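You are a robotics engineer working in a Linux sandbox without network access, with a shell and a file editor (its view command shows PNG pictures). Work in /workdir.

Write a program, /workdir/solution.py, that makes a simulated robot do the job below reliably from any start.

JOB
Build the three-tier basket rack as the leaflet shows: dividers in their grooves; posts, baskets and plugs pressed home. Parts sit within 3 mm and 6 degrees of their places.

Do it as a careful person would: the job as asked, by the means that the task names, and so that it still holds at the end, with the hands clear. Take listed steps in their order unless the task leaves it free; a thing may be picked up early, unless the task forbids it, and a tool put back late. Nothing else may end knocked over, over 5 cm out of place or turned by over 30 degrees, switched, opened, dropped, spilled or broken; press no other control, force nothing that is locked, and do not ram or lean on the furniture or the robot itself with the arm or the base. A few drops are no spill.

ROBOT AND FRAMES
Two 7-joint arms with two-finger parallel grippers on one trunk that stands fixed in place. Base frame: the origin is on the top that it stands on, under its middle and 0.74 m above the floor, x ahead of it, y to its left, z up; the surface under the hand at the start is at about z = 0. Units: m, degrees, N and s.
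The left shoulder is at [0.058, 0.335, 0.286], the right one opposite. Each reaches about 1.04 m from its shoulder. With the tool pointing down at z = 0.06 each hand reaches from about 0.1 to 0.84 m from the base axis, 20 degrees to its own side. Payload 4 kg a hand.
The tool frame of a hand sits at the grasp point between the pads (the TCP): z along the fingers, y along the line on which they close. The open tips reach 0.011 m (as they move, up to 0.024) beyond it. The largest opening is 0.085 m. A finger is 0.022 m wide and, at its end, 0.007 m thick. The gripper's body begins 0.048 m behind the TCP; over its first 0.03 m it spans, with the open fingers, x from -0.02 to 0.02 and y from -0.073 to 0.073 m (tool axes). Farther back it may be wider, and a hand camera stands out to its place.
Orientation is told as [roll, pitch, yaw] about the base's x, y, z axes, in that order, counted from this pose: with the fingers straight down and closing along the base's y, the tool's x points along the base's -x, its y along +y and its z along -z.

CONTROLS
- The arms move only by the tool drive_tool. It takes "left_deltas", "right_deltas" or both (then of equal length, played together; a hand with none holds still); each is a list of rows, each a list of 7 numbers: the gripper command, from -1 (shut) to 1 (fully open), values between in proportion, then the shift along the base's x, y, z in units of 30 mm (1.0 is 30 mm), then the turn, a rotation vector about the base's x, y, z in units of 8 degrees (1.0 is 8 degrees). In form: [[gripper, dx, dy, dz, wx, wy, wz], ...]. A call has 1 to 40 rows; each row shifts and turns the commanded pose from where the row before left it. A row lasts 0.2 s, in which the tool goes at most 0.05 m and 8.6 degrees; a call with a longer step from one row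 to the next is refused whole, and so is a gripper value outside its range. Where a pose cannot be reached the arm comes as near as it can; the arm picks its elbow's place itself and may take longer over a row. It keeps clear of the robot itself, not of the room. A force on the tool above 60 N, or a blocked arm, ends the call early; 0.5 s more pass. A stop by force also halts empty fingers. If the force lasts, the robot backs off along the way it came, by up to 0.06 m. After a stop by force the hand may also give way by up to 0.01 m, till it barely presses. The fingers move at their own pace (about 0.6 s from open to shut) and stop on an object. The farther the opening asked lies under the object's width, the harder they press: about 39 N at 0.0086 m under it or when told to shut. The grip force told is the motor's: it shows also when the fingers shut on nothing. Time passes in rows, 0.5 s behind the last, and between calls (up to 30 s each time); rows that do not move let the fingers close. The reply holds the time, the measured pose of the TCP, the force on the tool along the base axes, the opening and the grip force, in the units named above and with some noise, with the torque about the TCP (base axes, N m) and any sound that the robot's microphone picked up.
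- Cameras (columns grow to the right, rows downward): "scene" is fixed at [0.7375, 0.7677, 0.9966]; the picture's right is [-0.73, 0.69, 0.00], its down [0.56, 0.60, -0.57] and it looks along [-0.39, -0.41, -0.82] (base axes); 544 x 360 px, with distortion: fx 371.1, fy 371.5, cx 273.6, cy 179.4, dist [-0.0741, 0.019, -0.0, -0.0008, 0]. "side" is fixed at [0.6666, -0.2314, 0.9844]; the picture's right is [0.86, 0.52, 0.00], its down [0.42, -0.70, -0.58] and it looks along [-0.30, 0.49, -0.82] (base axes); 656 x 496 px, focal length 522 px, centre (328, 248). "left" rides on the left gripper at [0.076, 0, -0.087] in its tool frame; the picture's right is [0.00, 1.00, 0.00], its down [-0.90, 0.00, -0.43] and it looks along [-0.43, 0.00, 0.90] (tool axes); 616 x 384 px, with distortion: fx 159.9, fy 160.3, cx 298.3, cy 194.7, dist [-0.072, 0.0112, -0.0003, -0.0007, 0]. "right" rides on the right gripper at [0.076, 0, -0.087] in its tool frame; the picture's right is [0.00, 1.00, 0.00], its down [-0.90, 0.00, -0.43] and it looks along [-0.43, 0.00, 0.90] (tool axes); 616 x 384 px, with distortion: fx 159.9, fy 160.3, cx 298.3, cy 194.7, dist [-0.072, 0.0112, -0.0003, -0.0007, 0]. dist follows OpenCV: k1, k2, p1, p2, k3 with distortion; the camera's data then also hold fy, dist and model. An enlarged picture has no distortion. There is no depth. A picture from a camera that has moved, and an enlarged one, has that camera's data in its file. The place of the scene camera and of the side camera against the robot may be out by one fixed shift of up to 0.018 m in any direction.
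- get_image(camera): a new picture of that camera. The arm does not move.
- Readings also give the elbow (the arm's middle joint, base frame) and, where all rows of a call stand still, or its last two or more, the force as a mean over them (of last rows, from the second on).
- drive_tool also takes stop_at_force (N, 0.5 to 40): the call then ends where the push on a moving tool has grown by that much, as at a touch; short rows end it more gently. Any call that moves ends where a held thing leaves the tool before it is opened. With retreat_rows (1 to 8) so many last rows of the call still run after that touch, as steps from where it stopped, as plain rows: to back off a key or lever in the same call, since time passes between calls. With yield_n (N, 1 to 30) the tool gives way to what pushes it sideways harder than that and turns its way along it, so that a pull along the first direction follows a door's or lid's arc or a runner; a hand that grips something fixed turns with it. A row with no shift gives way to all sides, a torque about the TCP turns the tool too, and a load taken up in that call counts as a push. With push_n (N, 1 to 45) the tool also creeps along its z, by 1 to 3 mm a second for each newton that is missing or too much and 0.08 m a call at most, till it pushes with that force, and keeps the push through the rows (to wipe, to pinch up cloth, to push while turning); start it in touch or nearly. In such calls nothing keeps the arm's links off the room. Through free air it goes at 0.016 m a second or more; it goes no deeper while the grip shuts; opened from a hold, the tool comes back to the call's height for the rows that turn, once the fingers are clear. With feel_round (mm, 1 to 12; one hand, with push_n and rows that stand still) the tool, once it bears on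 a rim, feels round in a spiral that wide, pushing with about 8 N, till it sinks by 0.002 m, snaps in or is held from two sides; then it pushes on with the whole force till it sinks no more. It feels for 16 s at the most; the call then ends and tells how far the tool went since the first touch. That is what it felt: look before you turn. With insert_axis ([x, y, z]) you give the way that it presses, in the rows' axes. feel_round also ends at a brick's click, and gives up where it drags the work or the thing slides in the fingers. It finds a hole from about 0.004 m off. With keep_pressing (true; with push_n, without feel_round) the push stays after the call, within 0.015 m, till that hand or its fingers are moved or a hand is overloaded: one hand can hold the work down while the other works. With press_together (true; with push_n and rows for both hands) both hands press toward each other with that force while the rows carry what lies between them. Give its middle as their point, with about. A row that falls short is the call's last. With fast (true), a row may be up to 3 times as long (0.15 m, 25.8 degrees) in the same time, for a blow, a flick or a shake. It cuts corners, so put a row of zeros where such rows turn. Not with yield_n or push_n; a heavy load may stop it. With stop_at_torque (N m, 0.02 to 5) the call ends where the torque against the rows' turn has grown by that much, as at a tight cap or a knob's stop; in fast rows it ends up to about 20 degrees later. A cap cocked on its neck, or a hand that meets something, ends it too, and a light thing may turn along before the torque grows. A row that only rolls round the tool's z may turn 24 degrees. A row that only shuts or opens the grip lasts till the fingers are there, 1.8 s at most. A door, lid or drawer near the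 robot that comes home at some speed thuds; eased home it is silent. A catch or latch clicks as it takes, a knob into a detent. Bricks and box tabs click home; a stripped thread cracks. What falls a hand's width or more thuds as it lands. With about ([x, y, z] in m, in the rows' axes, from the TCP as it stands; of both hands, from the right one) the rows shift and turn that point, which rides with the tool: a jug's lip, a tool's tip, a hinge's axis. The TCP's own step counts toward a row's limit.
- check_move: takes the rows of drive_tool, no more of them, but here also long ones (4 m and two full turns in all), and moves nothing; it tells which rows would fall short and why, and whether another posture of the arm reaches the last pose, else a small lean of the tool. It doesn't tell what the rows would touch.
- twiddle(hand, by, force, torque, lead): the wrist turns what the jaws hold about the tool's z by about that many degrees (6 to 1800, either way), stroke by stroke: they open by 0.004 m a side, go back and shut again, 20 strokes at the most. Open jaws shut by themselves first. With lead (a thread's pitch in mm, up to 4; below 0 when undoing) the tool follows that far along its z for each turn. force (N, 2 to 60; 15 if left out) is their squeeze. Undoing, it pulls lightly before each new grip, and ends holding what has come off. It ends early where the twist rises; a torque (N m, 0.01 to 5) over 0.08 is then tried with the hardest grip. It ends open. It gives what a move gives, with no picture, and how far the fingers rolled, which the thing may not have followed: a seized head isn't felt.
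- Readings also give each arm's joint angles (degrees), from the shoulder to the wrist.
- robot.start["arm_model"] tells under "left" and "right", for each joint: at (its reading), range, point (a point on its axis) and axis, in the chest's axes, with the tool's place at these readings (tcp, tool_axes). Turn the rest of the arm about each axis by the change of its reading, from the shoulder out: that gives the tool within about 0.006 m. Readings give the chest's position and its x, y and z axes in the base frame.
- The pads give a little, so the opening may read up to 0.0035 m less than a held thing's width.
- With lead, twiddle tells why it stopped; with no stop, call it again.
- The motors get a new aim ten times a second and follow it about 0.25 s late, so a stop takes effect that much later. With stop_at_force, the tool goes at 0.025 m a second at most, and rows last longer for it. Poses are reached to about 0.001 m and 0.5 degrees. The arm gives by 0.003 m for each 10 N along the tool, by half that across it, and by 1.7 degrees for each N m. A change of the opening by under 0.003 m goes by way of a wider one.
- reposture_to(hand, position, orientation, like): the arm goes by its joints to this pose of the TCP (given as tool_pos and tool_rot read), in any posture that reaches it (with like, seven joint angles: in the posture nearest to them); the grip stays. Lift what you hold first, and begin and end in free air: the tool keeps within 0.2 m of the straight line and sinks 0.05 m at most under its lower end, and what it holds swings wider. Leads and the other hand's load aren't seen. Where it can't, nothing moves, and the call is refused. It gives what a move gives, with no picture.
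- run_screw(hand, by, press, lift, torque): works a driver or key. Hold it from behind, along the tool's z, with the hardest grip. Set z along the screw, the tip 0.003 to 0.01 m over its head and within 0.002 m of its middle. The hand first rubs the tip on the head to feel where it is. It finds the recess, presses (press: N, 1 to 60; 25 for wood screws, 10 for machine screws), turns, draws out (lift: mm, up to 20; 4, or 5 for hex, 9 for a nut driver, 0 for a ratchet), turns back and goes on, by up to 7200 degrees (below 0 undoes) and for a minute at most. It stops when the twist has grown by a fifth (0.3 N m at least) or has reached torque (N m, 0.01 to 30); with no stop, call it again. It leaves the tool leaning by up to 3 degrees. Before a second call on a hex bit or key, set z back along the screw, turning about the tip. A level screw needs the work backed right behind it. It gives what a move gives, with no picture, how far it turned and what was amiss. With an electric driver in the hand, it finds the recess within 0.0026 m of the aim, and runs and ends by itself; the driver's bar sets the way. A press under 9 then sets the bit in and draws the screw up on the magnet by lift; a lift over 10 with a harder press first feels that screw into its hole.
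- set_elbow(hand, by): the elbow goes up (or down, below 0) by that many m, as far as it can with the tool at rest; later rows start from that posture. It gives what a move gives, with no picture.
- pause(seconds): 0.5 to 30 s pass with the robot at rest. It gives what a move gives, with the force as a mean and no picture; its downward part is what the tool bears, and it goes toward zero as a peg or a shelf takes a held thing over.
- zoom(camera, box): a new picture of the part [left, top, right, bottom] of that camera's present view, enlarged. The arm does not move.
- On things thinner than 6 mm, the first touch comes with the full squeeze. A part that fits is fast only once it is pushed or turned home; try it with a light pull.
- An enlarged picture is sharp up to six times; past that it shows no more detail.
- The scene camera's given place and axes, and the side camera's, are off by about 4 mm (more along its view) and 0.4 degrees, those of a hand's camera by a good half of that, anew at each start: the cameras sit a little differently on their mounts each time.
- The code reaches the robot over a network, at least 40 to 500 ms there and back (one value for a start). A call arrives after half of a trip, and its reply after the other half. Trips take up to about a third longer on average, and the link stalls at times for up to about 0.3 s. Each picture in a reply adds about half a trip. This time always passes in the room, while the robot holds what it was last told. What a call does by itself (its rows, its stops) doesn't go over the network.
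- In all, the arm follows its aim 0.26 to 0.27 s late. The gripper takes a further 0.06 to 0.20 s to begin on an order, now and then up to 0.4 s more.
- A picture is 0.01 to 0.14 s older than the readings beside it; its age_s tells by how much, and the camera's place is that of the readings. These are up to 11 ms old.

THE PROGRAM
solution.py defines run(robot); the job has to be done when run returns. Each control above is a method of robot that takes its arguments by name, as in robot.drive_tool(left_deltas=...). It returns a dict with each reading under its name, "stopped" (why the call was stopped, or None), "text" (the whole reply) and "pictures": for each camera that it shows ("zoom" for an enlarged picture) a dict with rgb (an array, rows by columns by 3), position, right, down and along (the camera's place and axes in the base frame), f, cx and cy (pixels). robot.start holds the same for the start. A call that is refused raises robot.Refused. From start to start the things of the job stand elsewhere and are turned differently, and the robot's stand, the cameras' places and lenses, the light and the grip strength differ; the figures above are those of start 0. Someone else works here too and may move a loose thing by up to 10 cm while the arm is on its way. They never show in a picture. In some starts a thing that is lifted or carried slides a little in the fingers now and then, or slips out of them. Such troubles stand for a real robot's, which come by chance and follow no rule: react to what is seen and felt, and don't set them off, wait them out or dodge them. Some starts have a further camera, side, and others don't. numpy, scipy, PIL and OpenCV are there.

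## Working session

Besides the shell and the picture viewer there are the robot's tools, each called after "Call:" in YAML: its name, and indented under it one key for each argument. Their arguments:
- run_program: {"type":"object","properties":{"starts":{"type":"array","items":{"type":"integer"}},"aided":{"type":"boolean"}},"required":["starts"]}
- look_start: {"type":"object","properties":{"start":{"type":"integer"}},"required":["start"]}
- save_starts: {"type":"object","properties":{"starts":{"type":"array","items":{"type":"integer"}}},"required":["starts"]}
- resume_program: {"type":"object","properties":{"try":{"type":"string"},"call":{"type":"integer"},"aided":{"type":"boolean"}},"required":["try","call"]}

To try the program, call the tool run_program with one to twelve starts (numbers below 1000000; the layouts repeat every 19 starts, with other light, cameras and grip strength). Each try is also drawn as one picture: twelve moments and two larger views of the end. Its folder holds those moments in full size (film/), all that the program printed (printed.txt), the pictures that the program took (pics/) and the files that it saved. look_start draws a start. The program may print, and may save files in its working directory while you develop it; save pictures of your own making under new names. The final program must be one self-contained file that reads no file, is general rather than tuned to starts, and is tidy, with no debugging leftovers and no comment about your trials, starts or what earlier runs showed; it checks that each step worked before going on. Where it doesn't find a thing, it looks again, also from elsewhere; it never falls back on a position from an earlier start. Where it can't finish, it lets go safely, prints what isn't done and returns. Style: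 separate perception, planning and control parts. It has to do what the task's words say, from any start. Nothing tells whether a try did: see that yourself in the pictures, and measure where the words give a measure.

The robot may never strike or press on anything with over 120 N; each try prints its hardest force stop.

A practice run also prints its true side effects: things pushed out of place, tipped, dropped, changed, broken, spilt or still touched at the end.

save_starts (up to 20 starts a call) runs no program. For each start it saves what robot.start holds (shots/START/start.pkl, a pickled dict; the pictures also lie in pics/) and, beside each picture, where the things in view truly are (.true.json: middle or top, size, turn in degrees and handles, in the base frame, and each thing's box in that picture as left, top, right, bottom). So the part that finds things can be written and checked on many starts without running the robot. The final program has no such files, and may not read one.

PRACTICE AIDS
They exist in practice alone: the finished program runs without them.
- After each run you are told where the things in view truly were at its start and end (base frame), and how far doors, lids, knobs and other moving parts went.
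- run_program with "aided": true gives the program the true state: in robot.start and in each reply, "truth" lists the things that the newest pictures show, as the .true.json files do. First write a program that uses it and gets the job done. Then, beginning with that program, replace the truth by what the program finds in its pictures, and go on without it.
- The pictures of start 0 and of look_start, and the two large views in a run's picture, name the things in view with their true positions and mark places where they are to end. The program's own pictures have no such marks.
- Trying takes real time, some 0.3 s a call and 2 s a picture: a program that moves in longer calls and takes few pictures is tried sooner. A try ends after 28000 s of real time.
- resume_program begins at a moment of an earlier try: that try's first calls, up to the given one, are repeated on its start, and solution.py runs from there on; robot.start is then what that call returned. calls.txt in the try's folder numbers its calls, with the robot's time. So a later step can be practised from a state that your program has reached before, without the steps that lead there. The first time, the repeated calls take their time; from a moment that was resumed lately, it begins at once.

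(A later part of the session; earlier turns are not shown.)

```bash
cd /workdir; s=92; n=$(grep -n "DROP" runs/031_start$s/log.txt | head -1 | cut -d: -f1); awk -v n=$n 'NR>=n && NR<n+190' runs/031_start$s/log.txt | grep -v "zoom\|@search\|@best" | awk '!/repos/ || /STOP/ || /F\[-?([3-9]|[0-9][0-9])\./ || /F\[[^]]*, -?([3-9]|[0-9][0-9])\.[^]]*\]/' | sed 's/ T\[.*\] w/ w/' | cut -c1-170 | head -48
```

```text
  @DROP post at [0.3215 0.3463 0.2376]
#99 t=250.8 l drive g=-0.12 d=[-37.1  60.1  -0.3]  -> [0.2841, 0.4059, 0.2167] [-0.1, -9.3, -179.5] F[0.0, 0.1, -0.5] w=0.0379 
#100 t=252.1 l drive g=-1.00 d=[0. 0. 0.]  -> [0.2842, 0.4057, 0.2165] [-0.2, -9.3, -179.5] F[0.0, 0.3, -0.5] w=0.0002 
#101 t=253.4 l drive g=-0.27 d=[0. 0. 0.]  -> [0.2842, 0.4057, 0.2165] [-0.2, -9.3, -179.5] F[-0.2, 0.2, -0.3] w=0.0306 
PRINT post on the blue basket: the post slipped from the fingers
      TRUE short post [0.276, 0.489, 0.02] yaw -30.0 tilt 90
  @pin_down post 0.14 [290.9 406.3 176.1] [ 3.4 -0.9 89.8] mid [287.7 407.1 123.7] lean 4 from [283. 408. 113.] lean 0 (1.6s)
  @inspect None (2.0s)
  @pin_down post 0.55 [302.3 533.5  21.4] [-170.1   89.7 -109.9] mid [276.1 488.   21.7] lean 90 from [270. 479.  20.] lean 90 (2.5s)
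  @find post [302.3 533.5  21.4] [-180.    89.7 -119.8] (7.5s)
  @choose_grasp ===== post [0.3023 0.5335 0.0214] right hold 0.62 use=pass open=0.031 cost 14.79 (1.5s)
#120 t=303.6 r drive g=-0.27 d=[0. 0. 0.]  -> [0.3296, -0.3295, 0.3797] [-0.3, -0.1, -140.1] F[0.6, -0.4, 0.4] w=0.0306 
#124 t=313.7 r drive g=-0.27 d=[  4.1  20.3 -60.5] stop=6 -> [0.2622, 0.4577, 0.0475] [-0.2, 24.6, -102.8] F[0.5, 1.9, 0.0] w=0.0306 
#125 t=315.3 r drive g=-0.27 d=[  0.9   3.8 -11.3] stop=2.5 -> [0.2633, 0.4617, 0.0379] [-0.1, 24.7, -102.8] F[0.4, 1.1, 1.5] w=0.0306 STOP:stopped in row 3 (right hand):
#126 t=316.4 r drive g=-1.00 d=[0. 0. 0.]  -> [0.2635, 0.4618, 0.0386] [-0.1, 24.7, -102.8] F[1.1, 0.0, 0.9] w=0.0165 
#127 t=320.7 r drive g=-1.00 d=[ -5.2 -22.9  68. ] stop=12 -> [0.2577, 0.4396, 0.1072] [-0.1, 25.0, -102.8] F[0.2, 4.2, 0.2] w=0.0165 
  @plan_offer [ 379.4 -177.7  276.6] [-140.5  -47.4   52. ] (0.7s)
#128 t=324.7 r repos err=[ 6.6 -0.7 13.6] dq=1.8 -> [0.3592, 0.162, 0.2558] [-19.2, 22.0, -110.4] F[6.9, -1.6, 18.4] w=0.0165 
      >> heard: thud
      TRUE grey divider [0.214, 0.295, 0.052] yaw 72.0 tilt 0
      TRUE grey divider [0.238, 0.371, 0.052] yaw 72.0 tilt 0
      TRUE yellow basket [0.195, 0.617, 0.036] yaw 81.0 tilt 0
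      TRUE short post [0.377, -0.136, 0.261] yaw -130.0 tilt 107
      TRUE short post [0.255, 0.21, 0.113] yaw 102.0 tilt 2
#140 t=352.4 l drive g=-0.27 d=[-20.4 -36.5 -27.4] stop=6 -> [0.3929, -0.1172, 0.29] [48.5, 34.0, 124.9] F[0.3, 0.1, -0.2] w=0.0306 
#141 t=353.6 l drive g=-1.00 d=[0. 0. 0.]  -> [0.3926, -0.1172, 0.2897] [48.5, 34.0, 124.9] F[0.2, -0.2, -0.2] w=0.0 
#142 t=354.9 l drive g=-0.27 d=[0. 0. 0.]  -> [0.3926, -0.1172, 0.2896] [48.5, 34.0, 124.9] F[0.2, 0.5, 0.0] w=0.0309 
#143 t=356.8 l drive g=-0.27 d=[20.  36.7 27.4]  -> [0.4124, -0.0803, 0.3189] [48.5, 34.1, 124.9] F[-0.1, 0.8, -0.7] w=0.0309 
PRINT post on the blue basket: the post was missed: the fingers shut at 0 mm
  @plan_offer [399.4  42.3 246.6] [-140.5  -47.4   52. ] (0.6s)
      TRUE short post [0.397, 0.084, 0.231] yaw -129.0 tilt 107
#157 t=389.6 l drive g=-0.27 d=[-23.  -38.9 -21.5] stop=6 -> [0.4136, 0.1028, 0.262] [63.4, -3.6, 150.0] F[1.9, 1.7, 3.0] w=0.0309 
#158 t=390.5 l repos err=[0.1 0.6 1.1] dq=0.2 -> [0.4135, 0.103, 0.2618] [63.4, -3.5, 150.0] F[2.2, 2.3, 3.0] w=0.0309 
#159 t=391.6 l drive g=-1.00 d=[0. 0. 0.]  -> [0.4131, 0.1024, 0.261] [63.4, -3.5, 150.0] F[0.1, -0.8, 0.0] w=0.0 
#160 t=392.9 l drive g=-0.27 d=[0. 0. 0.]  -> [0.4132, 0.1025, 0.2613] [63.4, -3.6, 150.0] F[-0.5, -0.3, 2.4] w=0.0309 
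#161 t=394.6 l drive g=-0.27 d=[23.4 38.2 22.1]  -> [0.4373, 0.1418, 0.284] [63.3, -3.6, 150.1] F[0.3, -1.8, 0.0] w=0.0309 
PRINT post on the blue basket: the post was missed: the fingers shut at 0 mm
#164 t=405.1 r drive g=-1.00 d=[  0.   0. -80.] stop=3 -> [0.3078, 0.0987, 0.0909] [-0.1, 24.9, 2.0] F[0.1, -0.4, 0.1] w=0.0165 STOP:stopped in row 7 (right hand): the fo
#165 t=406.2 r drive g=-0.27 d=[0. 0. 0.]  -> [0.3078, 0.0989, 0.0909] [-0.1, 24.9, 2.0] F[0.4, -0.1, -0.1] w=0.0304 
#166 t=408.5 r drive g=-0.27 d=[ 0.  0. 72.]  -> [0.3082, 0.0981, 0.1635] [0.0, 24.8, 2.0] F[0.4, 0.7, 0.5] w=0.0304 
PRINT post on the blue basket: the post was put down
      TRUE short post [0.299, 0.099, 0.02] yaw 93.0 tilt 90
  @pin_down post 0.88 [245.4  95.9  20.4] [ 97.5  89.1 -79.7] mid [297.8  98.5  20.5] lean 90 from [298.  99.  21.] lean 90 (2.3s)
  @find post [245.4  95.9  20.4] [180.   89.9   2.8] (5.0s)
  @choose_grasp ===== post [0.2454 0.0959 0.0204] right hold 0.00 use=pass open=0.031 cost 2.65 (1.7s)
#178 t=449.1 r drive g=-0.27 d=[ -0.   -0.5 -64.2] stop=6 -> [0.3112, 0.0991, 0.0437] [0.1, 0.1, -177.3] F[0.1, -0.4, 0.3] w=0.0304 
#180 t=451.5 r drive g=-0.27 d=[  0.  -0. -12.] stop=2.5 -> [0.3109, 0.0989, 0.0353] [0.1, 0.1, -177.3] F[0.2, 0.2, 0.2] w=0.0304 STOP:stopped in row 3 (right hand): the 
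#181 t=452.8 r drive g=-1.00 d=[0. 0. 0.]  -> [0.311, 0.0994, 0.036] [0.0, 0.1, -177.3] F[0.8, 0.7, 1.4] w=0.0164 
```

```bash
cd /workdir; wc -l src/*.py; cat src/30_planning.py
```

```text
   120 src/00_head.py
   207 src/10_kit.py
   292 src/20_perception.py
   358 src/25_edges.py
   757 src/30_planning.py
   257 src/40_control.py
   266 src/50_scout.py
   381 src/60_job.py
  2638 total
# ======================================================================================
# Planning: the arms' kinematics, clearances and routes
# ======================================================================================

class Linkage:
    """One arm's kinematics, for many postures at a time. Joint angles are in rad."""

    def __init__(self, start, hand):
        model = start["arm_model"][hand]
        chest = pose_of(start["chest position"], np.array(start["chest axes"]).T)
        self.zero = np.radians(model["at"])
        self.limits = np.radians(model["range"])
        self.points = transform(chest, model["point"])
        self.axes = unit(np.array(model["axis"]) @ chest[:3, :3].T)
        self.tool = chest @ pose_of(model["tcp"], Rotation.from_matrix(np.array(model["tool_axes"]).T).as_matrix())
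        self.shoulder = self.points[1]

    def forward(self, q):
        """The tool's poses, and a point and the axis of each joint."""
        q = np.atleast_2d(q)
        turn, shift = np.tile(np.eye(3), (len(q), 1, 1)), np.zeros((len(q), 3))
        points, axes = np.empty((len(q), 7, 3)), np.empty((len(q), 7, 3))
        for i in range(7):
            points[:, i], axes[:, i] = turn @ self.points[i] + shift, turn @ self.axes[i]
            cross = np.cross(np.eye(3), self.axes[i])
            angle = (q[:, i] - self.zero[i])[:, None, None]
            turn = turn @ (np.eye(3) + np.sin(angle) * cross + (1 - np.cos(angle)) * (cross @ cross))
            shift = points[:, i] - turn @ self.points[i]
        poses = np.tile(np.eye(4), (len(q), 1, 1))
        poses[:, :3, :3], poses[:, :3, 3] = turn @ self.tool[:3, :3], turn @ self.tool[:3, 3] + shift
        return poses, points, axes

    def _first_guess(self, goals):
        q = np.tile(np.sign(self.zero[3]) * np.radians([0, 15, 0, 95, 0, 70, 0]), (len(goals), 1))
        _, points, _ = self.forward(q[:1])
        ahead = points[0, 5] - self.shoulder
        wrists = goals[:, :3, 3] - 0.31 * goals[:, :3, 2] - self.shoulder
        swing = np.arctan2(wrists[:, 1], wrists[:, 0]) - np.arctan2(ahead[1], ahead[0])
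        q[:, 0] = _wrapped(swing * np.sign(self.axes[0, 2]))
        poses, _, axes = self.forward(q)
        have, want = poses[:, :3, 1], goals[:, :3, 1]
        q[:, 6] = np.arctan2((np.cross(have, want) * axes[:, 6]).sum(1), (have * want).sum(1))
        return q

    def solve(self, goals, near=None):
        """Elbow-up postures for the poses, and how far (rad) each stays inside the joints' limits."""
        goals = np.reshape(goals, (-1, 4, 4))
        q = self._first_guess(goals) if near is None else np.broadcast_to(near, (len(goals), 7)).copy()
        free, open_ = [0, 1, 3, 4, 5, 6], np.arange(len(goals))
        for _ in range(40):
            poses, points, axes = self.forward(q[open_])
            twist = Rotation.from_matrix(goals[open_, :3, :3] @ poses[:, :3, :3].transpose(0, 2, 1)).as_rotvec()
            error = np.hstack([goals[open_, :3, 3] - poses[:, :3, 3], 0.3 * twist])
            jacobian = np.concatenate([np.cross(axes, poses[:, None, :3, 3] - points), 0.3 * axes], 2)[:, free]
            normal = jacobian @ jacobian.transpose(0, 2, 1) + 1e-5 * np.eye(6)
            step = np.linalg.solve(normal, jacobian @ error[..., None])[..., 0]
            step *= np.minimum(1, 0.35 / np.maximum(np.abs(step).max(1, keepdims=True), 1e-9))
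            q[np.ix_(open_, free)] += step
            open_ = open_[np.linalg.norm(error, axis=1) > 1e-4]
            if not len(open_):
                break
        if near is None:
            q = _wrapped(q)
        slack = np.minimum(q - self.limits[:, 0], self.limits[:, 1] - q)
        slack[:, 3] = np.minimum(slack[:, 3], np.abs(q[:, 3]) - np.radians(15))
        slack[:, 5] = np.minimum(slack[:, 5], np.sign(self.zero[3]) * q[:, 5] - np.radians(5))
        slack = slack.min(1)
        slack[open_] = -1.0
        return q, slack


def _wrapped(angles):
    return (angles + np.pi) % (2 * np.pi) - np.pi


CAMERA_PLACE = (0.076, 0, -0.087)


def tip_length(opening):
    """How far the finger tips reach beyond the TCP."""
    return float(np.interp(opening, (0, 0.02, 0.042, 0.064, 0.085), (0.024, 0.024, 0.022, 0.018, 0.011)))


def finger_balls(opening):
    half, tip = opening / 2, tip_length(opening)
    side = [(0.0065, half + 0.0045, tip - 0.004, 0.0045), (0.005, half + 0.007, tip - 0.014, 0.007),
            (0.005, half + 0.007, tip - 0.026, 0.007), (0.005, half + 0.010, tip - 0.036, 0.009)]
    return np.array([(i * x, j * y, z, r) for x, y, z, r in side for i in (-1, 1) for j in (-1, 1)])


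def finger_corners(opening):
    """The corners of each finger."""
    half, tip = opening / 2, tip_length(opening)
    profile = [(half, tip), (half + 0.007, tip), (half + 0.014, tip - 0.008), (half, tip - 0.038), (half + 0.020, tip - 0.038)]
    return [np.array([(x, side * y, z) for x in (-0.011, 0.011) for y, z in profile]) for side in (-1, 1)]


def hand_screens(opening):
    """The corners of what a hand hides in pictures: its fingers, and the links behind them."""
    links = lattice((-0.02, 0.02), np.array([-1, 1]) * (opening / 2 + 0.031), (tip_length(opening) - 0.040, -0.06))
    return [finger + 0.0015 * UP for finger in finger_corners(opening)] + [links]


def palm_balls(opening):
    half, tip, knuckle = opening / 2, tip_length(opening), 0.048 + 0.15 * opening
    side = [(0.006, half + 0.017, tip - 0.049, 0.014), (0.006, (half + 0.017 + knuckle) / 2, tip - 0.070, 0.014),
            (0.006, knuckle, tip - 0.092, 0.015)]
    links = [(i * x, j * y, z, r) for x, y, z, r in side for i in (-1, 1) for j in (-1, 1)]
    body = [(0, -0.016, -0.070, 0.023), (0, 0.016, -0.070, 0.023), (0, 0, -0.098, 0.038), (0, 0, -0.125, 0.042),
            (-0.043, 0, -0.102, 0.024), (0.080, 0, -0.100, 0.027), (0.050, 0, -0.110, 0.020),
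            (0.058, -0.028, -0.155, 0.024), (0.058, 0, -0.155, 0.024), (0.058, 0.028, -0.155, 0.024)]
    wrist = [(0, 0, z, 0.046) for z in (-0.16, -0.20, -0.24, -0.28)]
    return np.array(links + body + wrist)


def arm_balls(points):
    """Balls along the upper arm and the forearm, from the joints' points of many postures."""
    shoulder, elbow, wrist = points[:, 1, None], points[:, 3, None], points[:, 5, None]
    upper = shoulder + np.linspace(0.07, 1, 14)[:, None] * (elbow - shoulder)
    fore = elbow + np.linspace(0.12, 1, 8)[:, None] * (wrist - elbow)
    return np.concatenate([upper, fore], 1), np.r_[[0.050] * 13, 0.062, [0.048] * 7, 0.056]


class Obstacles:
    """Rounded boxes, each a pose with half sizes and a rounding."""

    def __init__(self, boxes):
        self.turns = np.array([pose[:3, :3] for pose, _, _ in boxes])
        self.middles = np.array([pose[:3, 3] for pose, _, _ in boxes])
        self.halves = np.array([half for _, half, _ in boxes], float)
        self.roundings = np.array([rounding for _, _, rounding in boxes], float)

    def clearance(self, centres, radii, most=0.06):
        """The least gap of each set of balls; centres has the shape (sets, balls, 3)."""
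        gaps = np.full(len(centres), most)
        reach = np.abs(self.turns) @ self.halves[..., None]
        reach = reach[..., 0] + (self.roundings + radii.max() + most)[:, None]
        close = ((centres.min(1) < (self.middles + reach)[:, None]) & (centres.max(1) > (self.middles - reach)[:, None])).all(2)
        for i in np.flatnonzero(close.any(1)):
            out = np.abs((centres[close[i]] - self.middles[i]) @ self.turns[i]) - self.halves[i]
            distance = np.linalg.norm(np.maximum(out, 0), axis=2) + np.minimum(out.max(2), 0)
            gaps[close[i]] = np.minimum(gaps[close[i]], (distance - radii).min(1) - self.roundings[i])
        return gaps


def centres_at(poses, balls):
    return balls[:, :3] @ poses[:, :3, :3].transpose(0, 2, 1) + poses[:, None, :3, 3]


def boxes_of(part):
    return [(part.pose @ pose_of(middle), half, rounding) for middle, half, rounding in SOLIDS[part.kind]]


@dataclass
class Hold:
    """A way to hold a part: the tool's pose in the part's frame, the opening to come with and the one to expect.
    With some the finger tips first feel for the surface. Its use is to "fit" the part, to "pass" it to the other hand
    or just to "move" it into the open."""
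    pose: np.ndarray
    opening: float
    width: float
    cost: float
    feels: bool = False
    use: str = "fit"


@dataclass
class Load:
    """A held part, its pose in the tool frame, its hold, how often there was cause to doubt that pose, and how it lay."""
    part: Part
    pose: np.ndarray
    hold: Hold
    doubts: int = 0
    taken_from: np.ndarray = None


class Workshop:
    """What is known to stand in the room."""

    def __init__(self):
        self.ground = Part("ground", pose_of(BOARD * UP), fitted=True)
        self.parts = [self.ground]
        self.fixtures = list(ROOM)

    def add(self, part):
        """Adds a part that stands as it was laid out, with what it stands on."""
        self.parts.append(part)
        if part.colour == "blue":
            self.parts += [Part("leg", part.pose @ pose_of(socket), fitted=True) for socket in SOCKETS]
            self.fixtures += [(shifted(pose, part.pose[:3, 3]), half, rounding) for pose, half, rounding in ROUND_KIT]
        elif part.kind in ("post", "divider"):
            self.parts.append(Part(f"{part.kind} holder", part.pose, fitted=True))

    def missing(self, kind):
        return COUNT[kind] - sum(part.kind == kind for part in self.parts)

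    def loose(self, kind, colour=""):
        return [part for part in self.parts if (part.kind, part.colour) == (kind, colour) and not part.fitted]

    def in_turn(self, kind, colour):
        """The loose parts in the order in which to take them: one that was just found, then row by row from the rack
        outward, so that none is carried over another."""
        return sorted(self.loose(kind, colour), key=lambda part: (
            not (part.examined or part.fallen), np.abs(part.pose[:2, 3] - self.middle[:2]) @ (5, 1)))

    def holders(self, kind):
        return [part for part in self.parts if part.kind == f"{kind} holder"]

    def stands(self, kind):
        """The poses in which such a part can stand in an empty holder."""
        return [holder.pose for holder in self.holders(kind) if self.is_free(middle_of(kind, holder.pose))]

    def basket(self, colour):
        return next((part for part in self.parts if part.colour == colour), None)

    @property
    def open_baskets(self):
        """The baskets that can be looked into: the loose ones, and the uppermost of the rack."""
        baskets = [part for part in self.parts if part.kind == "basket"]
        uppermost = max((part for part in baskets if part.fitted), key=lambda part: part.pose[2, 3])
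        return [part for part in baskets if part is uppermost or not part.fitted]

    @property
    def bulky(self):
        """The known parts that could be taken for others, or hide them."""
        return [part for part in self.parts if part.kind in (*COUNT, "leg")]

    @property
    def middle(self):
        return self.basket("blue").pose[:3, 3]

    def is_free(self, place):
        return not any(part.kind in ("post", "divider", "plug", "leg") for part in self.near(place, 0.001))

    def near(self, place, distance):
        """The parts that come within the distance of a place."""
        ball = np.reshape(place, (1, 1, 3))
        return [part for part in self.parts if Obstacles(boxes_of(part)).clearance(ball, np.zeros(1), 0.1)[0] < distance]

    def kerb(self, part):
        """The board as an obstacle, if the part has fallen to the table beside it."""
        beside = part.fallen and underside(part.kind, part.pose) < BOARD / 2
        return [(pose_of(self.middle + BOARD_MIDDLE), BOARD_HALVES, 0)] if beside else []

    def obstacles(self, without, extra=()):
        return Obstacles([box for part in self.parts if part not in without for box in boxes_of(part)] + [*self.fixtures, *extra])


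@dataclass
class Trip:
    """The terms of a route: the hand's opening and load, the gap to keep, and how far ahead the tool may swing."""
    opening: float
    load: Load
    margin: float
    farthest: float = np.inf


@dataclass
class Planner:
    """Finds postures and routes for one arm that keep clear of the room and of the other arm.
    shunned holds the tool poses with which a step has failed; the fingers may come closer to things by the leeway."""
    linkage: Linkage
    workshop: Workshop
    other_arm: list = ()
    other_parked: list = ()
    shunned: list = field(default_factory=list)
    leeway: float = 0.0

    def alone(self):
        """The planner as it will be once the other arm is parked."""
        return replace(self, other_arm=self.other_parked)

    def body(self, q, opening):
        """The arm and its hand as obstacles for the other arm."""
        poses, points, _ = self.linkage.forward(q)
        centres, radii = arm_balls(points)
        hand = np.vstack([finger_balls(opening), palm_balls(opening)])
        balls = zip([*centres[0], *transform(poses[0], hand[:, :3])], [*radii + 0.015, *hand[:, 3]])
        return [(pose_of(centre), (0, 0, 0), radius) for centre, radius in balls] + [self._column()]

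    def _column(self):
        x, y, z = self.linkage.shoulder
        return pose_of((x, y, z / 2)), (0, 0, z / 2), 0.056

    def _obstacles(self, without, extra=()):
        return self.workshop.obstacles(without, [*self.other_arm, *extra])

    def clearance(self, q, opening, load=None, touching=(), fingers=True):
        """The least gap for each posture. The fingers and the load may come near the parts in touching."""
        poses, points, _ = self.linkage.forward(q)
        held = [load.part] if load else []

        def gaps(balls, without):
            centres, (upper, radii) = centres_at(poses, balls), arm_balls(points)
            to_arm = np.linalg.norm(centres[:, :, None] - upper[:, None, :10:2], axis=3) - radii[0]
            return np.minimum(self._obstacles(without, [self._column()]).clearance(centres, balls[:, 3]),
                              (to_arm.min(2) - balls[:, 3]).min(1))

        least = np.minimum(self._obstacles(held).clearance(*arm_balls(points)) + 0.004, gaps(palm_balls(opening), held))
        if fingers:
            least = np.minimum(least, gaps(finger_balls(opening), held + list(touching)) + self.leeway)
        if load:
            balls = BALLS[load.part.kind].copy()
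            balls[:, :3] = transform(load.pose, balls[:, :3])
            least = np.minimum(least, gaps(balls, held + list(touching)))
        return least

    def has_sight(self, poses, target):
        """For each tool pose, whether no part stands between the hand's camera and the target."""
< truncated lines 320-515 >
...sp:
    """How an arm takes a part: the turn that suits the part's frame to the hold, and whence the tool comes."""
    part: Part
    hold: Hold
    turn: np.ndarray
    retreat: np.ndarray
    posture: np.ndarray
    cost: float

    @property
    def pose(self):
        return self.part.pose @ self.turn @ self.hold.pose

    @property
    def opening(self):
        return self.hold.opening


def _ways_out(goals, part, offered):
    """Whence the tool may come to each of its poses at a part, with a cost: to one that is offered from behind, to
    another from above in the plane of the pads; to one that went astray in either way."""
    behind, above = -goals[:, :3, 2], unit(UP - goals[:, :3, 1] * goals[:, 2, 1, None])
    if offered:
        return [(0.05 * behind, 0)]
    return [(HOVER[part.kind] * above, 0)] + [(HOVER[part.kind] * unit(behind + 0.3 * above), 3.0)] * part.examined


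def _spares_surface(goals, part, hold):
    """At which of the tool's poses the fingers reach no lower than the part does."""
    fingers = np.vstack(finger_corners(hold.opening) + finger_corners(hold.width))
    return (goals[:, 2, :3] @ fingers.T).min(1) + goals[:, 2, 3] > underside(part.kind, part.pose) - 0.0005


def _slides(goal, part, hold):
    """Level moves of a tool's pose, with their costs, after which a lying part still slides into the hold as the fingers shut."""
    pads, play = pose_of(transform(goal, 0.016 * UP)), (hold.opening - hold.width) / 2 - 0.0015
    most = np.degrees(np.arctan2(play, 0.006 if (part.kind, hold.use) == ("plug", "move") else 0.018))
    return [(pads @ level_pose(aside * play * goal[:3, 1] * (1, 1, 0), askew * most) @ inverse(pads), 3.0 * (abs(aside) + abs(askew)))
            for aside, askew in lattice(*[np.linspace(-1, 1, 7)] * 2) if abs(aside) + abs(askew) < 1.1]


def _turns(obstacles, part, hold, offered):
    """The turns that suit a part's frame to a hold and leave room for the fingers, open and shut, and their costs."""
    turns = symmetries_of(part.kind)
    turns = turns[offered | _spares_surface(part.pose @ turns @ hold.pose, part, hold)]
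    costs = np.zeros(len(turns))
    if len(turns) and part.fallen and not offered:
        turns, costs = map(np.array, zip(*[(inverse(part.pose) @ slide @ part.pose @ turn, cost)
                                           for turn in turns for slide, cost in _slides(part.pose @ turn @ hold.pose, part, hold)]))
    fingers = np.vstack([finger_balls(opening) for opening in (hold.opening, hold.width, 0)])
    roomy = obstacles.clearance(centres_at(part.pose @ turns @ hold.pose, fingers), fingers[:, 3], 0.0) > -0.001
    return turns[roomy], costs[roomy]


# The costs of passing a part to the other hand, and of putting it down on the way.
PASSING, DETOUR = 2.0, 14.0


def plan_grasp(planner, posture, part, seats, offered=False, passing=PASSING, most=np.inf):
    """The cheapest grasp by which this arm gets the part on its way to one of the seats; None if that costs more than the most.
    An offered part is one that the other hand holds out."""
    touching = [part] + planner.workshop.holders(part.kind) * (not part.fallen)
    obstacles = planner.workshop.obstacles([planner.workshop.ground, *touching], planner.workshop.kerb(part))
    planner, best = replace(planner, leeway=0.0025 * part.examined), None
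    for hold in upright_holds(part.kind) + (fallen_holds(part.kind) if lean_of(part.pose) > 12 and not offered else []):
        onward = {"fit": 0.0, "pass": passing, "move": DETOUR}[hold.use]
        if hold.cost + onward + 1.0 > most:
            continue
        turns, strays = _turns(obstacles, part, hold, offered)
        goals = part.pose @ turns @ hold.pose
        for retreats, extra in _ways_out(goals, part, offered):
            if not len(turns) or hold.cost + onward + extra + 1.0 > most:
                continue
            postures, margins = planner.rate_approaches(shifted(goals, 0.008 * hold.feels * UP), retreats, hold.opening, None, touching)
            costs = (hold.cost + onward + extra + strays + margin_cost(margins) + 0.3 * np.abs(postures - posture).max(1)
                     + planner.shun_cost(goals) + 2.0 * ~planner.has_sight(shifted(goals, retreats), part.pose[:3, 3]))
            if np.isfinite(costs).any() and hold.use == "fit":
                _, at_seats, seat_costs = rate_seats(planner, Load(part, inverse(hold.pose), hold), seats)
                costs += np.minimum((seat_costs + 0.4 * np.abs(postures[:, None] - at_seats).max(2)).min(1), DETOUR)
            i = np.argmin(costs)
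            if costs[i] < most:
                best, most = Grasp(part, hold, turns[i], retreats[i], postures[i], costs[i]), costs[i]
    return best


MEETING_PLACES = ((0.40, 0.0, 0.30), (0.42, 0.12, 0.27), (0.40, -0.10, 0.30))


def plan_offer(giver, taker, giver_posture, taker_posture, load, seats):
    """A tool pose and posture in which one hand holds out its load so that the other can take it to a seat; or None."""
    kind = load.part.kind
    poses = np.array([pose_of(place, turn) for place in MEETING_PLACES for turn in Rotation.random(700, random_state=0).as_matrix()])
    gives = poses @ inverse(load.pose)
    postures, slack = giver.linkage.solve(gives)
    good = np.flatnonzero(slack > 0.15)
    good = good[giver.clearance(postures[good], load.hold.opening, load) > 0.025]
    takes = poses[good, None] @ symmetries_of(kind)[::1 if kind == "divider" else 6] @ upright_holds(kind)[0].pose
    ease = taker.linkage.solve(takes)[1].reshape(takes.shape[:2]).max(1)
    facing = (gives[good] - takes[:, 0])[:, :3, 2] @ unit(taker.linkage.shoulder - giver.linkage.shoulder)
    merits = np.minimum(np.minimum(slack[good], ease), 0.5) + 0.2 * facing - giver.shun_cost(gives[good])
    workshop = copy(taker.workshop)
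    for i in good[np.argsort(-merits)[:12]]:
        offered = replace(load.part, pose=poses[i])
        workshop.parts = [offered if part is load.part else part for part in taker.workshop.parts]
        planner = replace(taker, workshop=workshop, other_arm=giver.body(postures[i], load.hold.opening))
        if (plan_grasp(planner, taker_posture, offered, seats, True, most=DETOUR)
                and giver.route(giver_posture, postures[i], load.hold.width, load)):
            return gives[i], postures[i]
    return None


def open_spots(workshop, part):
    """Some places on the board, apart from each other, that have room for a part and that both arms reach; the best first."""
    spots = (*workshop.middle[:2], BOARD) + lattice(np.linspace(0, 0.18, 10), np.linspace(-0.38, 0.38, 39), (0,))
    room = workshop.obstacles([workshop.ground, part]).clearance(spots[:, None] + np.outer((0.005, 0.05), UP), np.zeros(2), 0.16)
    merits = np.minimum(room, 0.16 if part.kind == "basket" else 0.085) - 0.1 * np.linalg.norm(spots[:, :2] - (0.33, 0.1), axis=1)
    for _ in range(4):
        spot = spots[merits.argmax()]
        merits[np.linalg.norm(spots - spot, axis=1) < 0.07] = -np.inf
        yield spot


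def plan_rests(planner, posture, load):
    """Ways to put a load down, the best first: the part's pose, the posture above it and whether that is in a holder.
    A basket or a part that is held by its top is stood upright, another is laid down as it lay."""
    workshop, kind = planner.workshop, load.part.kind
    stands = workshop.stands(kind) if load.hold.use == "fit" else []
    if plan := stands and plan_seat(planner, posture, load, stands):
        yield *plan[1:], True
    attitude = pose_of(rotation=None if load.hold.use == "fit" or kind == "basket" else load.taken_from[:3, :3])
    attitude[:3, 3] = -np.r_[middle_of(kind, attitude)[:2], underside(kind, attitude)]
    for spot in open_spots(workshop, load.part):
        poses = np.array([level_pose(spot, yaw) for yaw in range(0, 360, 15)]) @ attitude
        postures, costs = rate_places(planner, load, poses, ())
        costs += 0.4 * np.abs(postures - posture).max(1)
        yield from ((poses[i], postures[i], False) for i in np.argsort(costs)[:12:4] if np.isfinite(costs[i]))


def tip_poses(place, pitches, bearing=0.0):
    """Tool poses with a shut finger's tip on a place, and their costs. It had best be square to the bearing."""
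    options = lattice(range(0, 360, 30), pitches)
    poses = np.array([level_pose(place, bearing + yaw) @ by_corner((0, 0.0035, 0), pitch, 0) for yaw, pitch in options])
    return poses, np.abs(options[:, 1]) / 24 + 0.5 * (options[:, 0] % 90 > 0)


@dataclass
class Stroke:
    """How a shut finger's tip works on a part: the tool's pose at the touch, whence it comes and how it then shifts."""
    pose: np.ndarray
    retreat: np.ndarray
    shift: np.ndarray
    posture: np.ndarray
    cost: float
    opening: float = 0.0


def plan_press(planner, posture, place, touching):
    """The cheapest stroke that brings a finger tip down on a place, or None."""
    goals, costs = tip_poses(place, (0, -12, 12, -24, 24))
    postures, margins = planner.rate_approaches(goals, 0.035 * UP, 0.0, None, touching)
    costs += margin_cost(margins) + 0.5 * np.abs(postures - posture).max(1)
    i = np.argmin(costs)
    return Stroke(goals[i], 0.035 * UP, np.zeros(3), postures[i], costs[i]) if np.isfinite(costs[i]) else None


def ways_into_the_open(workshop, part):
    """Level shifts by which a part gains room above it and meets nothing, each with a cost; the best first.
    It had best stay on the board, and must keep from the table's edge."""
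    obstacles, balls = workshop.obstacles([workshop.ground, part], workshop.kerb(part)), BALLS[part.kind]
    centres = transform(part.pose, balls[:, :3])
    shifts = np.array([np.zeros(3)] + [length * turned("z", bearing)[:, 0]
                                       for length, bearing in lattice((0.015, 0.03, 0.055, 0.08, 0.12), range(0, 360, 15))])
    ends = centres + shifts[:, None]
    gaps = np.min([obstacles.clearance(centres + share * shifts[:, None], balls[:, 3], 0.002) for share in np.linspace(0.1, 1, 10)], 0)
    room = obstacles.clearance(np.reshape(ends + 0.045 * UP, (-1, 1, 3)), np.zeros(1), 0.075).reshape(len(shifts), -1).mean(1)
    ahead, aside, _ = (ends.mean(1) - workshop.middle).T
    costs = 100 * (room.max() - room) + 12 * np.linalg.norm(shifts, axis=1) + 4.0 * ((ahead < -0.10) | (np.abs(aside) > 0.43))
    safe = (ahead < 0.2) | (shifts[:, 0] < 0)
    ways = []
    for i in np.argsort(costs):
        fresh = all(np.linalg.norm(shifts[i] - other) > 0.4 * np.linalg.norm(other) for other, _ in ways)
        if fresh and safe[i] and gaps[i] > gaps[0] - 0.002 and room[i] > room[0] + 0.003:
            ways.append((shifts[i], costs[i]))
    return ways[:14]


def _tip_places(part, way):
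    """Where a finger tip may come down to move a part one way, with costs: on a flat part, and behind a round one or,
    for want of room, on its back."""
    balls = BALLS[part.kind]
    centres, middle = transform(part.pose, balls[:, :3]), middle_of(part.kind, part.pose)
    if part.kind == "divider":
        places = [(centre + 0.0012 * UP, 0) for centre in centres[::4]]
    else:
        radius, own = balls[0, 3], Obstacles(boxes_of(part))
        places = [(centre - (radius + gap) * way - 0.002 * UP, 100 * gap) for centre in centres[::2] for gap in (0.006, 0.012, 0.020)]
        places = [(place, cost) for place, cost in places if own.clearance(place[None, None], np.zeros(1))[0] > 0.004]
        places += [(centre + radius * unit(UP - back * way), cost) for centre in centres[::2] for back, cost in ((0.75, 8), (0, 10))]
    return [(place, cost + 40 * np.linalg.norm(np.cross(place - middle, way))) for place, cost in places]


def plan_drag(planner, posture, part):
    """The cheapest stroke that moves a part into the open, or None."""
    planner, best, most = replace(planner, leeway=0.0025), None, np.inf
    for shift, shift_cost in ways_into_the_open(planner.workshop, part):
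        for place, cost in _tip_places(part, unit(shift)):
            if shift_cost + cost + 3.0 > most:
                continue
            goals, costs = tip_poses(place, (0, -18, 18, -34, 34, -48, 48, -62, 62), bearing_of(shift))
            retreats, on_top = 0.04 * unit(UP - goals[:, :3, 2]), planner.workshop.near(place, 0.002).count(part)
            (postures, first), (_, last) = (planner.rate_approaches(shifted(goals, at + 0.002 * UP), retreats, 0.0, None, touching)
                                            for at, touching in ((0, [part] * on_top), (shift, [part])))
            costs += (shift_cost + cost + margin_cost(np.minimum(first, last)) + 0.3 * np.abs(postures - posture).max(1)
                      + planner.shun_cost(goals))
            i = np.argmin(costs)
            if costs[i] < most:
                best, most = Stroke(goals[i], retreats[i], shift, postures[i], costs[i]), costs[i]
    return best


def search_pattern(kind, seat, doubts):
    """Level offsets at which to feel for a seat: the aim itself and, the more it is in doubt, places round it."""
    if kind == "divider":
        return [across * seat[:3, 1] for across in (0, 0.002, -0.002, 0.004, -0.004)[:1 + 2 * doubts]]
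    rings = [(0, 0)] + [(0.0032, angle) for angle in (0, 180, 60, 240, 120, 300)] + [(0.0056, angle) for angle in range(30, 360, 60)]
    return [turned("z", angle) @ (radius, 0, 0) for radius, angle in rings[:1 if kind == "basket" else 1 + 6 * doubts]]


def plan_look(planner, posture, lens, target, distance, slant, bearing, opening, load=None, wrist=None):
    """A clear tool pose and posture from which the camera has the target ahead of the fingers, or None.

    The camera stands about so far from the target, slant degrees off the vertical, toward the bearing
    (degrees from +x; None leaves it free). wrist is the angle wished for the last joint."""
    options = []
    for yaw, extra, more, off in itertools.product(range(0, 360, 20), (0, 0.05, 0.11), (0, 14, 28), (0, 17)):
        tool = tool_pose((0, 0, 0), yaw, 25 - off - slant - more)
        sight = tool[:3, :3] @ turned("y", off) @ lens[:3, 2]
        aside = 0 if bearing is None else abs((yaw - bearing) % 360 - 180)
        options.append((shifted(tool, target - (distance + extra) * sight - tool[:3, :3] @ lens[:3, 3]),
                        extra / 0.06 + more / 14 + aside / 20 + abs(25 - off - slant - more) / 60 + 1.5 * (off == 0)))
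    poses, costs = map(np.array, zip(*[option for option in options if option[1] < 7]))
    postures, slack = planner.linkage.solve(poses)
    costs = costs + 0.5 * np.abs(postures - posture).max(1) + np.where(slack > 0.06, 0, np.inf)
    costs += 3.0 * ~planner.has_sight(poses, target)
    if wrist is not None:
        costs += np.abs(np.degrees(postures[:, 6]) - wrist) / 20
    for batch in np.array_split(np.argsort(costs), 12):
        good = batch[(planner.clearance(postures[batch], opening, load) > 0.028) & np.isfinite(costs[batch])]
        if len(good):
            return poses[good[0]], postures[good[0]]
    return None
```

```bash
cd /workdir; sed -n 318,518p src/30_planning.py
```

```text
        outward = unit((pose[:3, 3] - self.linkage.shoulder) * (1, 1, 0))
        shifts = [0 * outward, 0.08 * outward, 0.18 * outward, (0.12, 0, 0)] + [by * np.cross(UP, outward) for by in sideways]
        goals = [shifted(pose, rise * UP + shift) for rise in (0, 0.05, 0.11, 0.19, 0.29, 0.40) for shift in shifts
                 if (rise or np.any(shift)) and pose[2, 3] + rise < 0.62]
        postures, slack = self.linkage.solve(np.array(goals), near=q)
        return postures[slack > 0.02]

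    def _leg_is_clear(self, a, b, ends, trip):
        share = np.linspace(0, 1, 2 + int(np.degrees(np.abs(b - a)[:6].sum() + np.abs(b - a)[6] / 3) / 2.0))
        postures = a + share[:, None] * (b - a)
        places = self.linkage.forward(postures)[0][:, :3, 3]
        from_a, from_b = (np.linalg.norm(places - places[i], axis=1) for i in (0, -1))
        needed = np.minimum(trip.margin, np.minimum(ends[0] + 0.1 * from_a, ends[1] + 0.1 * from_b) - 0.002)
        return places[:, 0].max() < trip.farthest and all(
            (self.clearance(postures[some], trip.opening, trip.load) >= needed[some]).all() for some in (slice(None, None, 5), slice(None)))

    def route(self, start, goal, opening, load=None):
        """Postures to pass from start to goal, the goal included, or None. If it can, a load stays over the work."""
        ends = np.array([start, goal])
        trips = [Trip(opening, load, 0.022), Trip(opening, load, 0.012)]
        if load:
            trips.insert(0, Trip(opening, load, 0.022, max(*self.linkage.forward(ends)[0][:, 0, 3] + 0.02, self.workshop.middle[0] + 0.15)))
        if self._leg_is_clear(start, goal, self.clearance(ends, opening, load), trips[0]):
            return [goal]
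        for trip, sideways in itertools.product(trips, ((), (-0.2, -0.08, 0.08, 0.2))):
            route = self._search(np.vstack([ends] + [self._stations(q, sideways) for q in ends]), trip)
            if route:
                return route
        return None

    def _search(self, nodes, trip):
        """The cheapest clear way through the postures, from the first to the second. A load is kept low."""
        gaps, places = self.clearance(nodes, trip.opening, trip.load), self.linkage.forward(nodes)[0][:, :3, 3]
        usable = {1, *np.flatnonzero((gaps > trip.margin) & (places[:, 0] < trip.farthest))}
        steps = np.abs(nodes[:, None] - nodes[None])
        cost = steps.max(2) + 0.15 * steps.sum(2) + 0.3 + (1.5 * places[:, 2] if trip.load else 0)
        queue, settled = [(0.0, 0.0, (0,))], set()
        while queue:
            _, so_far, path = heapq.heappop(queue)
            at = path[-1]
            if at in settled or (at and not self._leg_is_clear(nodes[path[-2]], nodes[at], gaps[[path[-2], at]], trip)):
                continue
            if at == 1:
                return [nodes[i] for i in path[1:]]
            settled.add(at)
            for i in usable - settled:
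                heapq.heappush(queue, (so_far + cost[at, i] + (cost[i, 1] if i != 1 else 0), so_far + cost[at, i], path + (i,)))
        return None

    def shun_cost(self, goals):
        """A cost for tool poses close to those with which a step has failed."""
        costs = np.zeros(len(goals))
        for pose in self.shunned:
            alike = (np.einsum("nij,ij->n", goals[:, :3, :3], pose[:3, :3]) - 1) / 2 > np.cos(np.radians(40))
            costs += 3.0 * (alike & (np.linalg.norm(goals[:, :3, 3] - pose[:3, 3], axis=1) < 0.025))
        return costs

    def rate_approaches(self, goals, retreats, opening, load=None, touching=(), final_opening=None):
        """For tool poses that are reached in a straight line from goal + retreat: the postures at the
        line's start and a margin (m), below 0 where the line is out of reach or not clear."""
        goals = np.asarray(goals)
        retreats = np.broadcast_to(retreats, (len(goals), 3))
        postures, slack = self.linkage.solve(shifted(goals, retreats))
        margin = np.full(len(goals), 0.03)
        q = postures.copy()
        for share in (1.0, 0.0, 0.33, 0.66):
            alive = np.flatnonzero((slack > np.radians(2.5)) & (margin > 0))
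            if not len(alive):
                break
            q[alive], here = self.linkage.solve(shifted(goals[alive], share * retreats[alive]), near=postures[alive])
            slack[alive] = np.minimum(slack[alive], here)
            near = [self.workshop.ground, *touching] if share < 1 else ()
            margin[alive] = np.minimum(margin[alive], self.clearance(q[alive], opening, load, near))
            if final_opening is not None:
                margin[alive] = np.minimum(margin[alive], self.clearance(q[alive], final_opening, load, near))
        return postures, np.minimum(margin, (np.degrees(slack) - 2.5) * 0.002)


def by_corner(corner, pitch, width):
    """The tool pose with this pitch at which the fingers' lowest edge lies at the corner."""
    return tool_pose(corner, 0, pitch) @ pose_of((0.011 * np.sign(pitch), 0, -tip_length(width)))


def by_end(depth, pitch, width):
    """The tool pose with this pitch at which the fingers reach so far down from a short part's upper end."""
    return by_corner((0.006 * np.sign(pitch) * np.cos(np.radians(2 * pitch)), 0, -depth), pitch, width)


PITCHES = (0, -10, 10, -18, 18, -25, 25, -32, 32, -40, 40)
STEEP = (-52, 52, -64, 64, -76, 76)


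def upright_holds(kind):
    if kind == "post":
        return [Hold(tool_pose((0, 0, -0.021), 0, pitch), 0.031, 0.017, abs(pitch + 6) / 25) for pitch in PITCHES] + [
            Hold(by_end(0.028, pitch, 0.017), 0.031, 0.017, abs(pitch) / 12) for pitch in STEEP]
    if kind == "divider":
        return [Hold(tool_pose((0, 0, -0.001), 0, pitch), 0.022, 0.0025, abs(pitch) / 25) for pitch in PITCHES]
    if kind == "plug":
        return [Hold(by_end(0.0108, pitch, 0.020), opening, 0.020, abs(pitch) / 12 + (0.040 - opening) / 0.006)
                for opening in (0.040, 0.030) for pitch in PITCHES + STEEP]
    return [Hold(tool_pose((0, 0.0660, -0.010), yaw, pitch), 0.044, 0.0245, abs(pitch) / 12)
            for yaw in (0, 180) for pitch in PITCHES[:7]]


def fallen_holds(kind):
    """A lying part is held with the finger tips down at the surface, one that leans or stands on its head by an end
    or edge. A post can be taken aslant at its top, so that a turn stands it up; the holds for passing leave the part's
    top free for the other hand. A basket can be moved by its end. Where room is short, the fingers come less widely open."""
    def aslant(radius, along, slant):
        corner = (radius - 0.0012, 0, along - radius * np.sin(np.radians(2 * slant)))
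        return tool_pose(corner, 0, -slant) @ pose_of((0.011 * np.sign(90 - slant), 0, -tip_length(2 * radius)))

    def across(along, side, roll, pitch):
        depth = 0.001 + 0.018 * abs(np.sin(np.radians(roll)))
        return pose_of((along, 0, -0.031), turned("x", 90 * side + roll)) @ by_end(depth, pitch, 0.036)

    def add(use, pose, width, cost, feels=True):
        for turn, (play, extra) in itertools.product((0, 180), ((0.014, 0), (0.007, 2.5))):
            holds.append(Hold(pose @ level_pose((0, 0, 0), turn), width + play, width, cost + extra, feels, use))

    holds, bottom_up = [], pose_of(-HEIGHT[kind] * UP, turned("y", 180))
    if kind == "post":
        for along, slant in lattice((-0.018, -0.036), (40, 28, 55)):
            add("fit", aslant(POST_RADIUS, along, slant), 0.017, abs(slant - 40) / 25 - 40 * (along + 0.018))
        for along, slant in lattice((-0.066, -0.078, -0.090), (90, 65, 115, 140)):
            add("pass", aslant(POST_RADIUS, along, slant), 0.017, abs(slant - 90) / 40)
        for along, slant in lattice((-0.008, -0.028, -0.050), (90, 60, 120, 35, 145)):
            add("move", aslant(POST_RADIUS, along, slant), 0.017, abs(slant - 90) / 40 + 40 * (along + 0.050))
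        for pitch in (0, -25, 25, -50, 50):
            add("pass", bottom_up @ by_end(0.032, pitch, 0.017), 0.017, 1 + abs(pitch) / 40, False)
    elif kind == "plug":
        for along, slant in ((-0.026, 90), (-0.0135, 72), (-0.0405, 103)):
            add("pass", aslant(PLUG_RADIUS, along, slant), 0.0132, abs(slant - 90) / 12)
        for pitch in PITCHES + STEEP[:2]:
            add("pass", bottom_up @ by_end(0.009, pitch, 0.013), 0.0132, abs(pitch) / 12, False)
        edge, endwise = pose_of((PLUG_RADIUS, 0, -0.0117)), pose_of(-PLUG_HEIGHT / 2 * UP, turned("zy", (90, -90)))
        for tilt, pitch in lattice((0, PLUG_TILT), (0, -20, 20, -38, 38, -55, 55, -64, 64)):
            level = edge @ pose_of(rotation=turned("y", tilt)) @ inverse(edge)
            add("move", level @ aslant(PLUG_RADIUS, -0.007, 90 + pitch), 0.0215, abs(pitch) / 40)
            add("move", level @ endwise @ by_end(0.0088, pitch, 0.023), 0.023, 1 + abs(pitch) / 40)
    elif kind == "divider":
        tilts = np.vstack([lattice((0,), (-12, 12, -24, 24, -40, 40)), lattice((-10, 10, -20, 20, -30, 30), (-12, 12))])
        for along, side, (roll, pitch) in itertools.product((0.045, 0.034), (-1, 1), tilts):
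            add("pass" if along > 0.04 else "move", across(along, side, roll, pitch), 0.035, (abs(roll) + abs(pitch)) / 15)
        for x, pitch in [(0.042, pitch) for pitch in range(0, 211, 30)] + [(0.015, 150), (0.015, 180), (0.015, 210)]:
            for back in (0, 0.010):
                add("pass", tool_pose((x, 0, -0.031), 0, pitch) @ pose_of(-(tip_length(0) + back) * UP), 0.0025, 0.5 + 150 * back, False)
    else:
        for aside, pitch in lattice((0, -0.02, 0.02), PITCHES):
            add("move", tool_pose((0.1125, aside, -0.004), 90, pitch), 0.0175, abs(pitch) / 25 + 50 * abs(aside), False)
    return holds


HOVER = {"post": 0.072, "divider": 0.072, "plug": 0.050, "basket": 0.065}


def margin_cost(margins):
    return np.where(margins > 0.0015, 4.0 * np.maximum(1 - margins / 0.016, 0) ** 2 + 1.5 * (1 - margins / 0.03) ** 2, np.inf)


def rate_places(planner, load, poses, receivers):
    """For poses at which to set a load on one of the receivers: the postures above them and their costs."""
    postures, margins = planner.alone().rate_approaches(
        poses @ inverse(load.pose), HOVER[load.part.kind] * UP, load.hold.width, load, receivers, load.hold.opening)
    return postures, margin_cost(margins)


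def rate_seats(planner, load, seats):
    """Every way to set a load into one of the seats: the part's poses, the postures above them and their costs."""
    poses = np.concatenate([seat @ symmetries_of(load.part.kind) for seat in seats])
    return poses, *rate_places(planner, load, poses, [part for part in planner.workshop.parts if part.fitted])


def can_seat(planner, part, seats):
    return any(np.isfinite(rate_seats(planner, Load(part, inverse(hold.pose), hold), seats)[2]).any() for hold in upright_holds(part.kind))


def plan_seat(planner, posture, load, seats):
    """The cheapest way to one of the seats: which seat, the part's pose in it and the posture above it; or None."""
    poses, postures, costs = rate_seats(planner, load, seats)
    costs = costs + 0.4 * np.abs(postures - posture).max(1) + planner.shun_cost(poses @ inverse(load.pose))
    i = np.argmin(costs)
    return (i * len(seats) // len(poses), poses[i], postures[i]) if np.isfinite(costs[i]) else None


@dataclass
class Grasp:
    """How an arm takes a part: the turn that suits the part's frame to the hold, and whence the tool comes."""
    part: Part
    hold: Hold
    turn: np.ndarray
    retreat: np.ndarray
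    posture: np.ndarray
    cost: float

    @property
    def pose(self):
        return self.part.pose @ self.turn @ self.hold.pose

    @property
```

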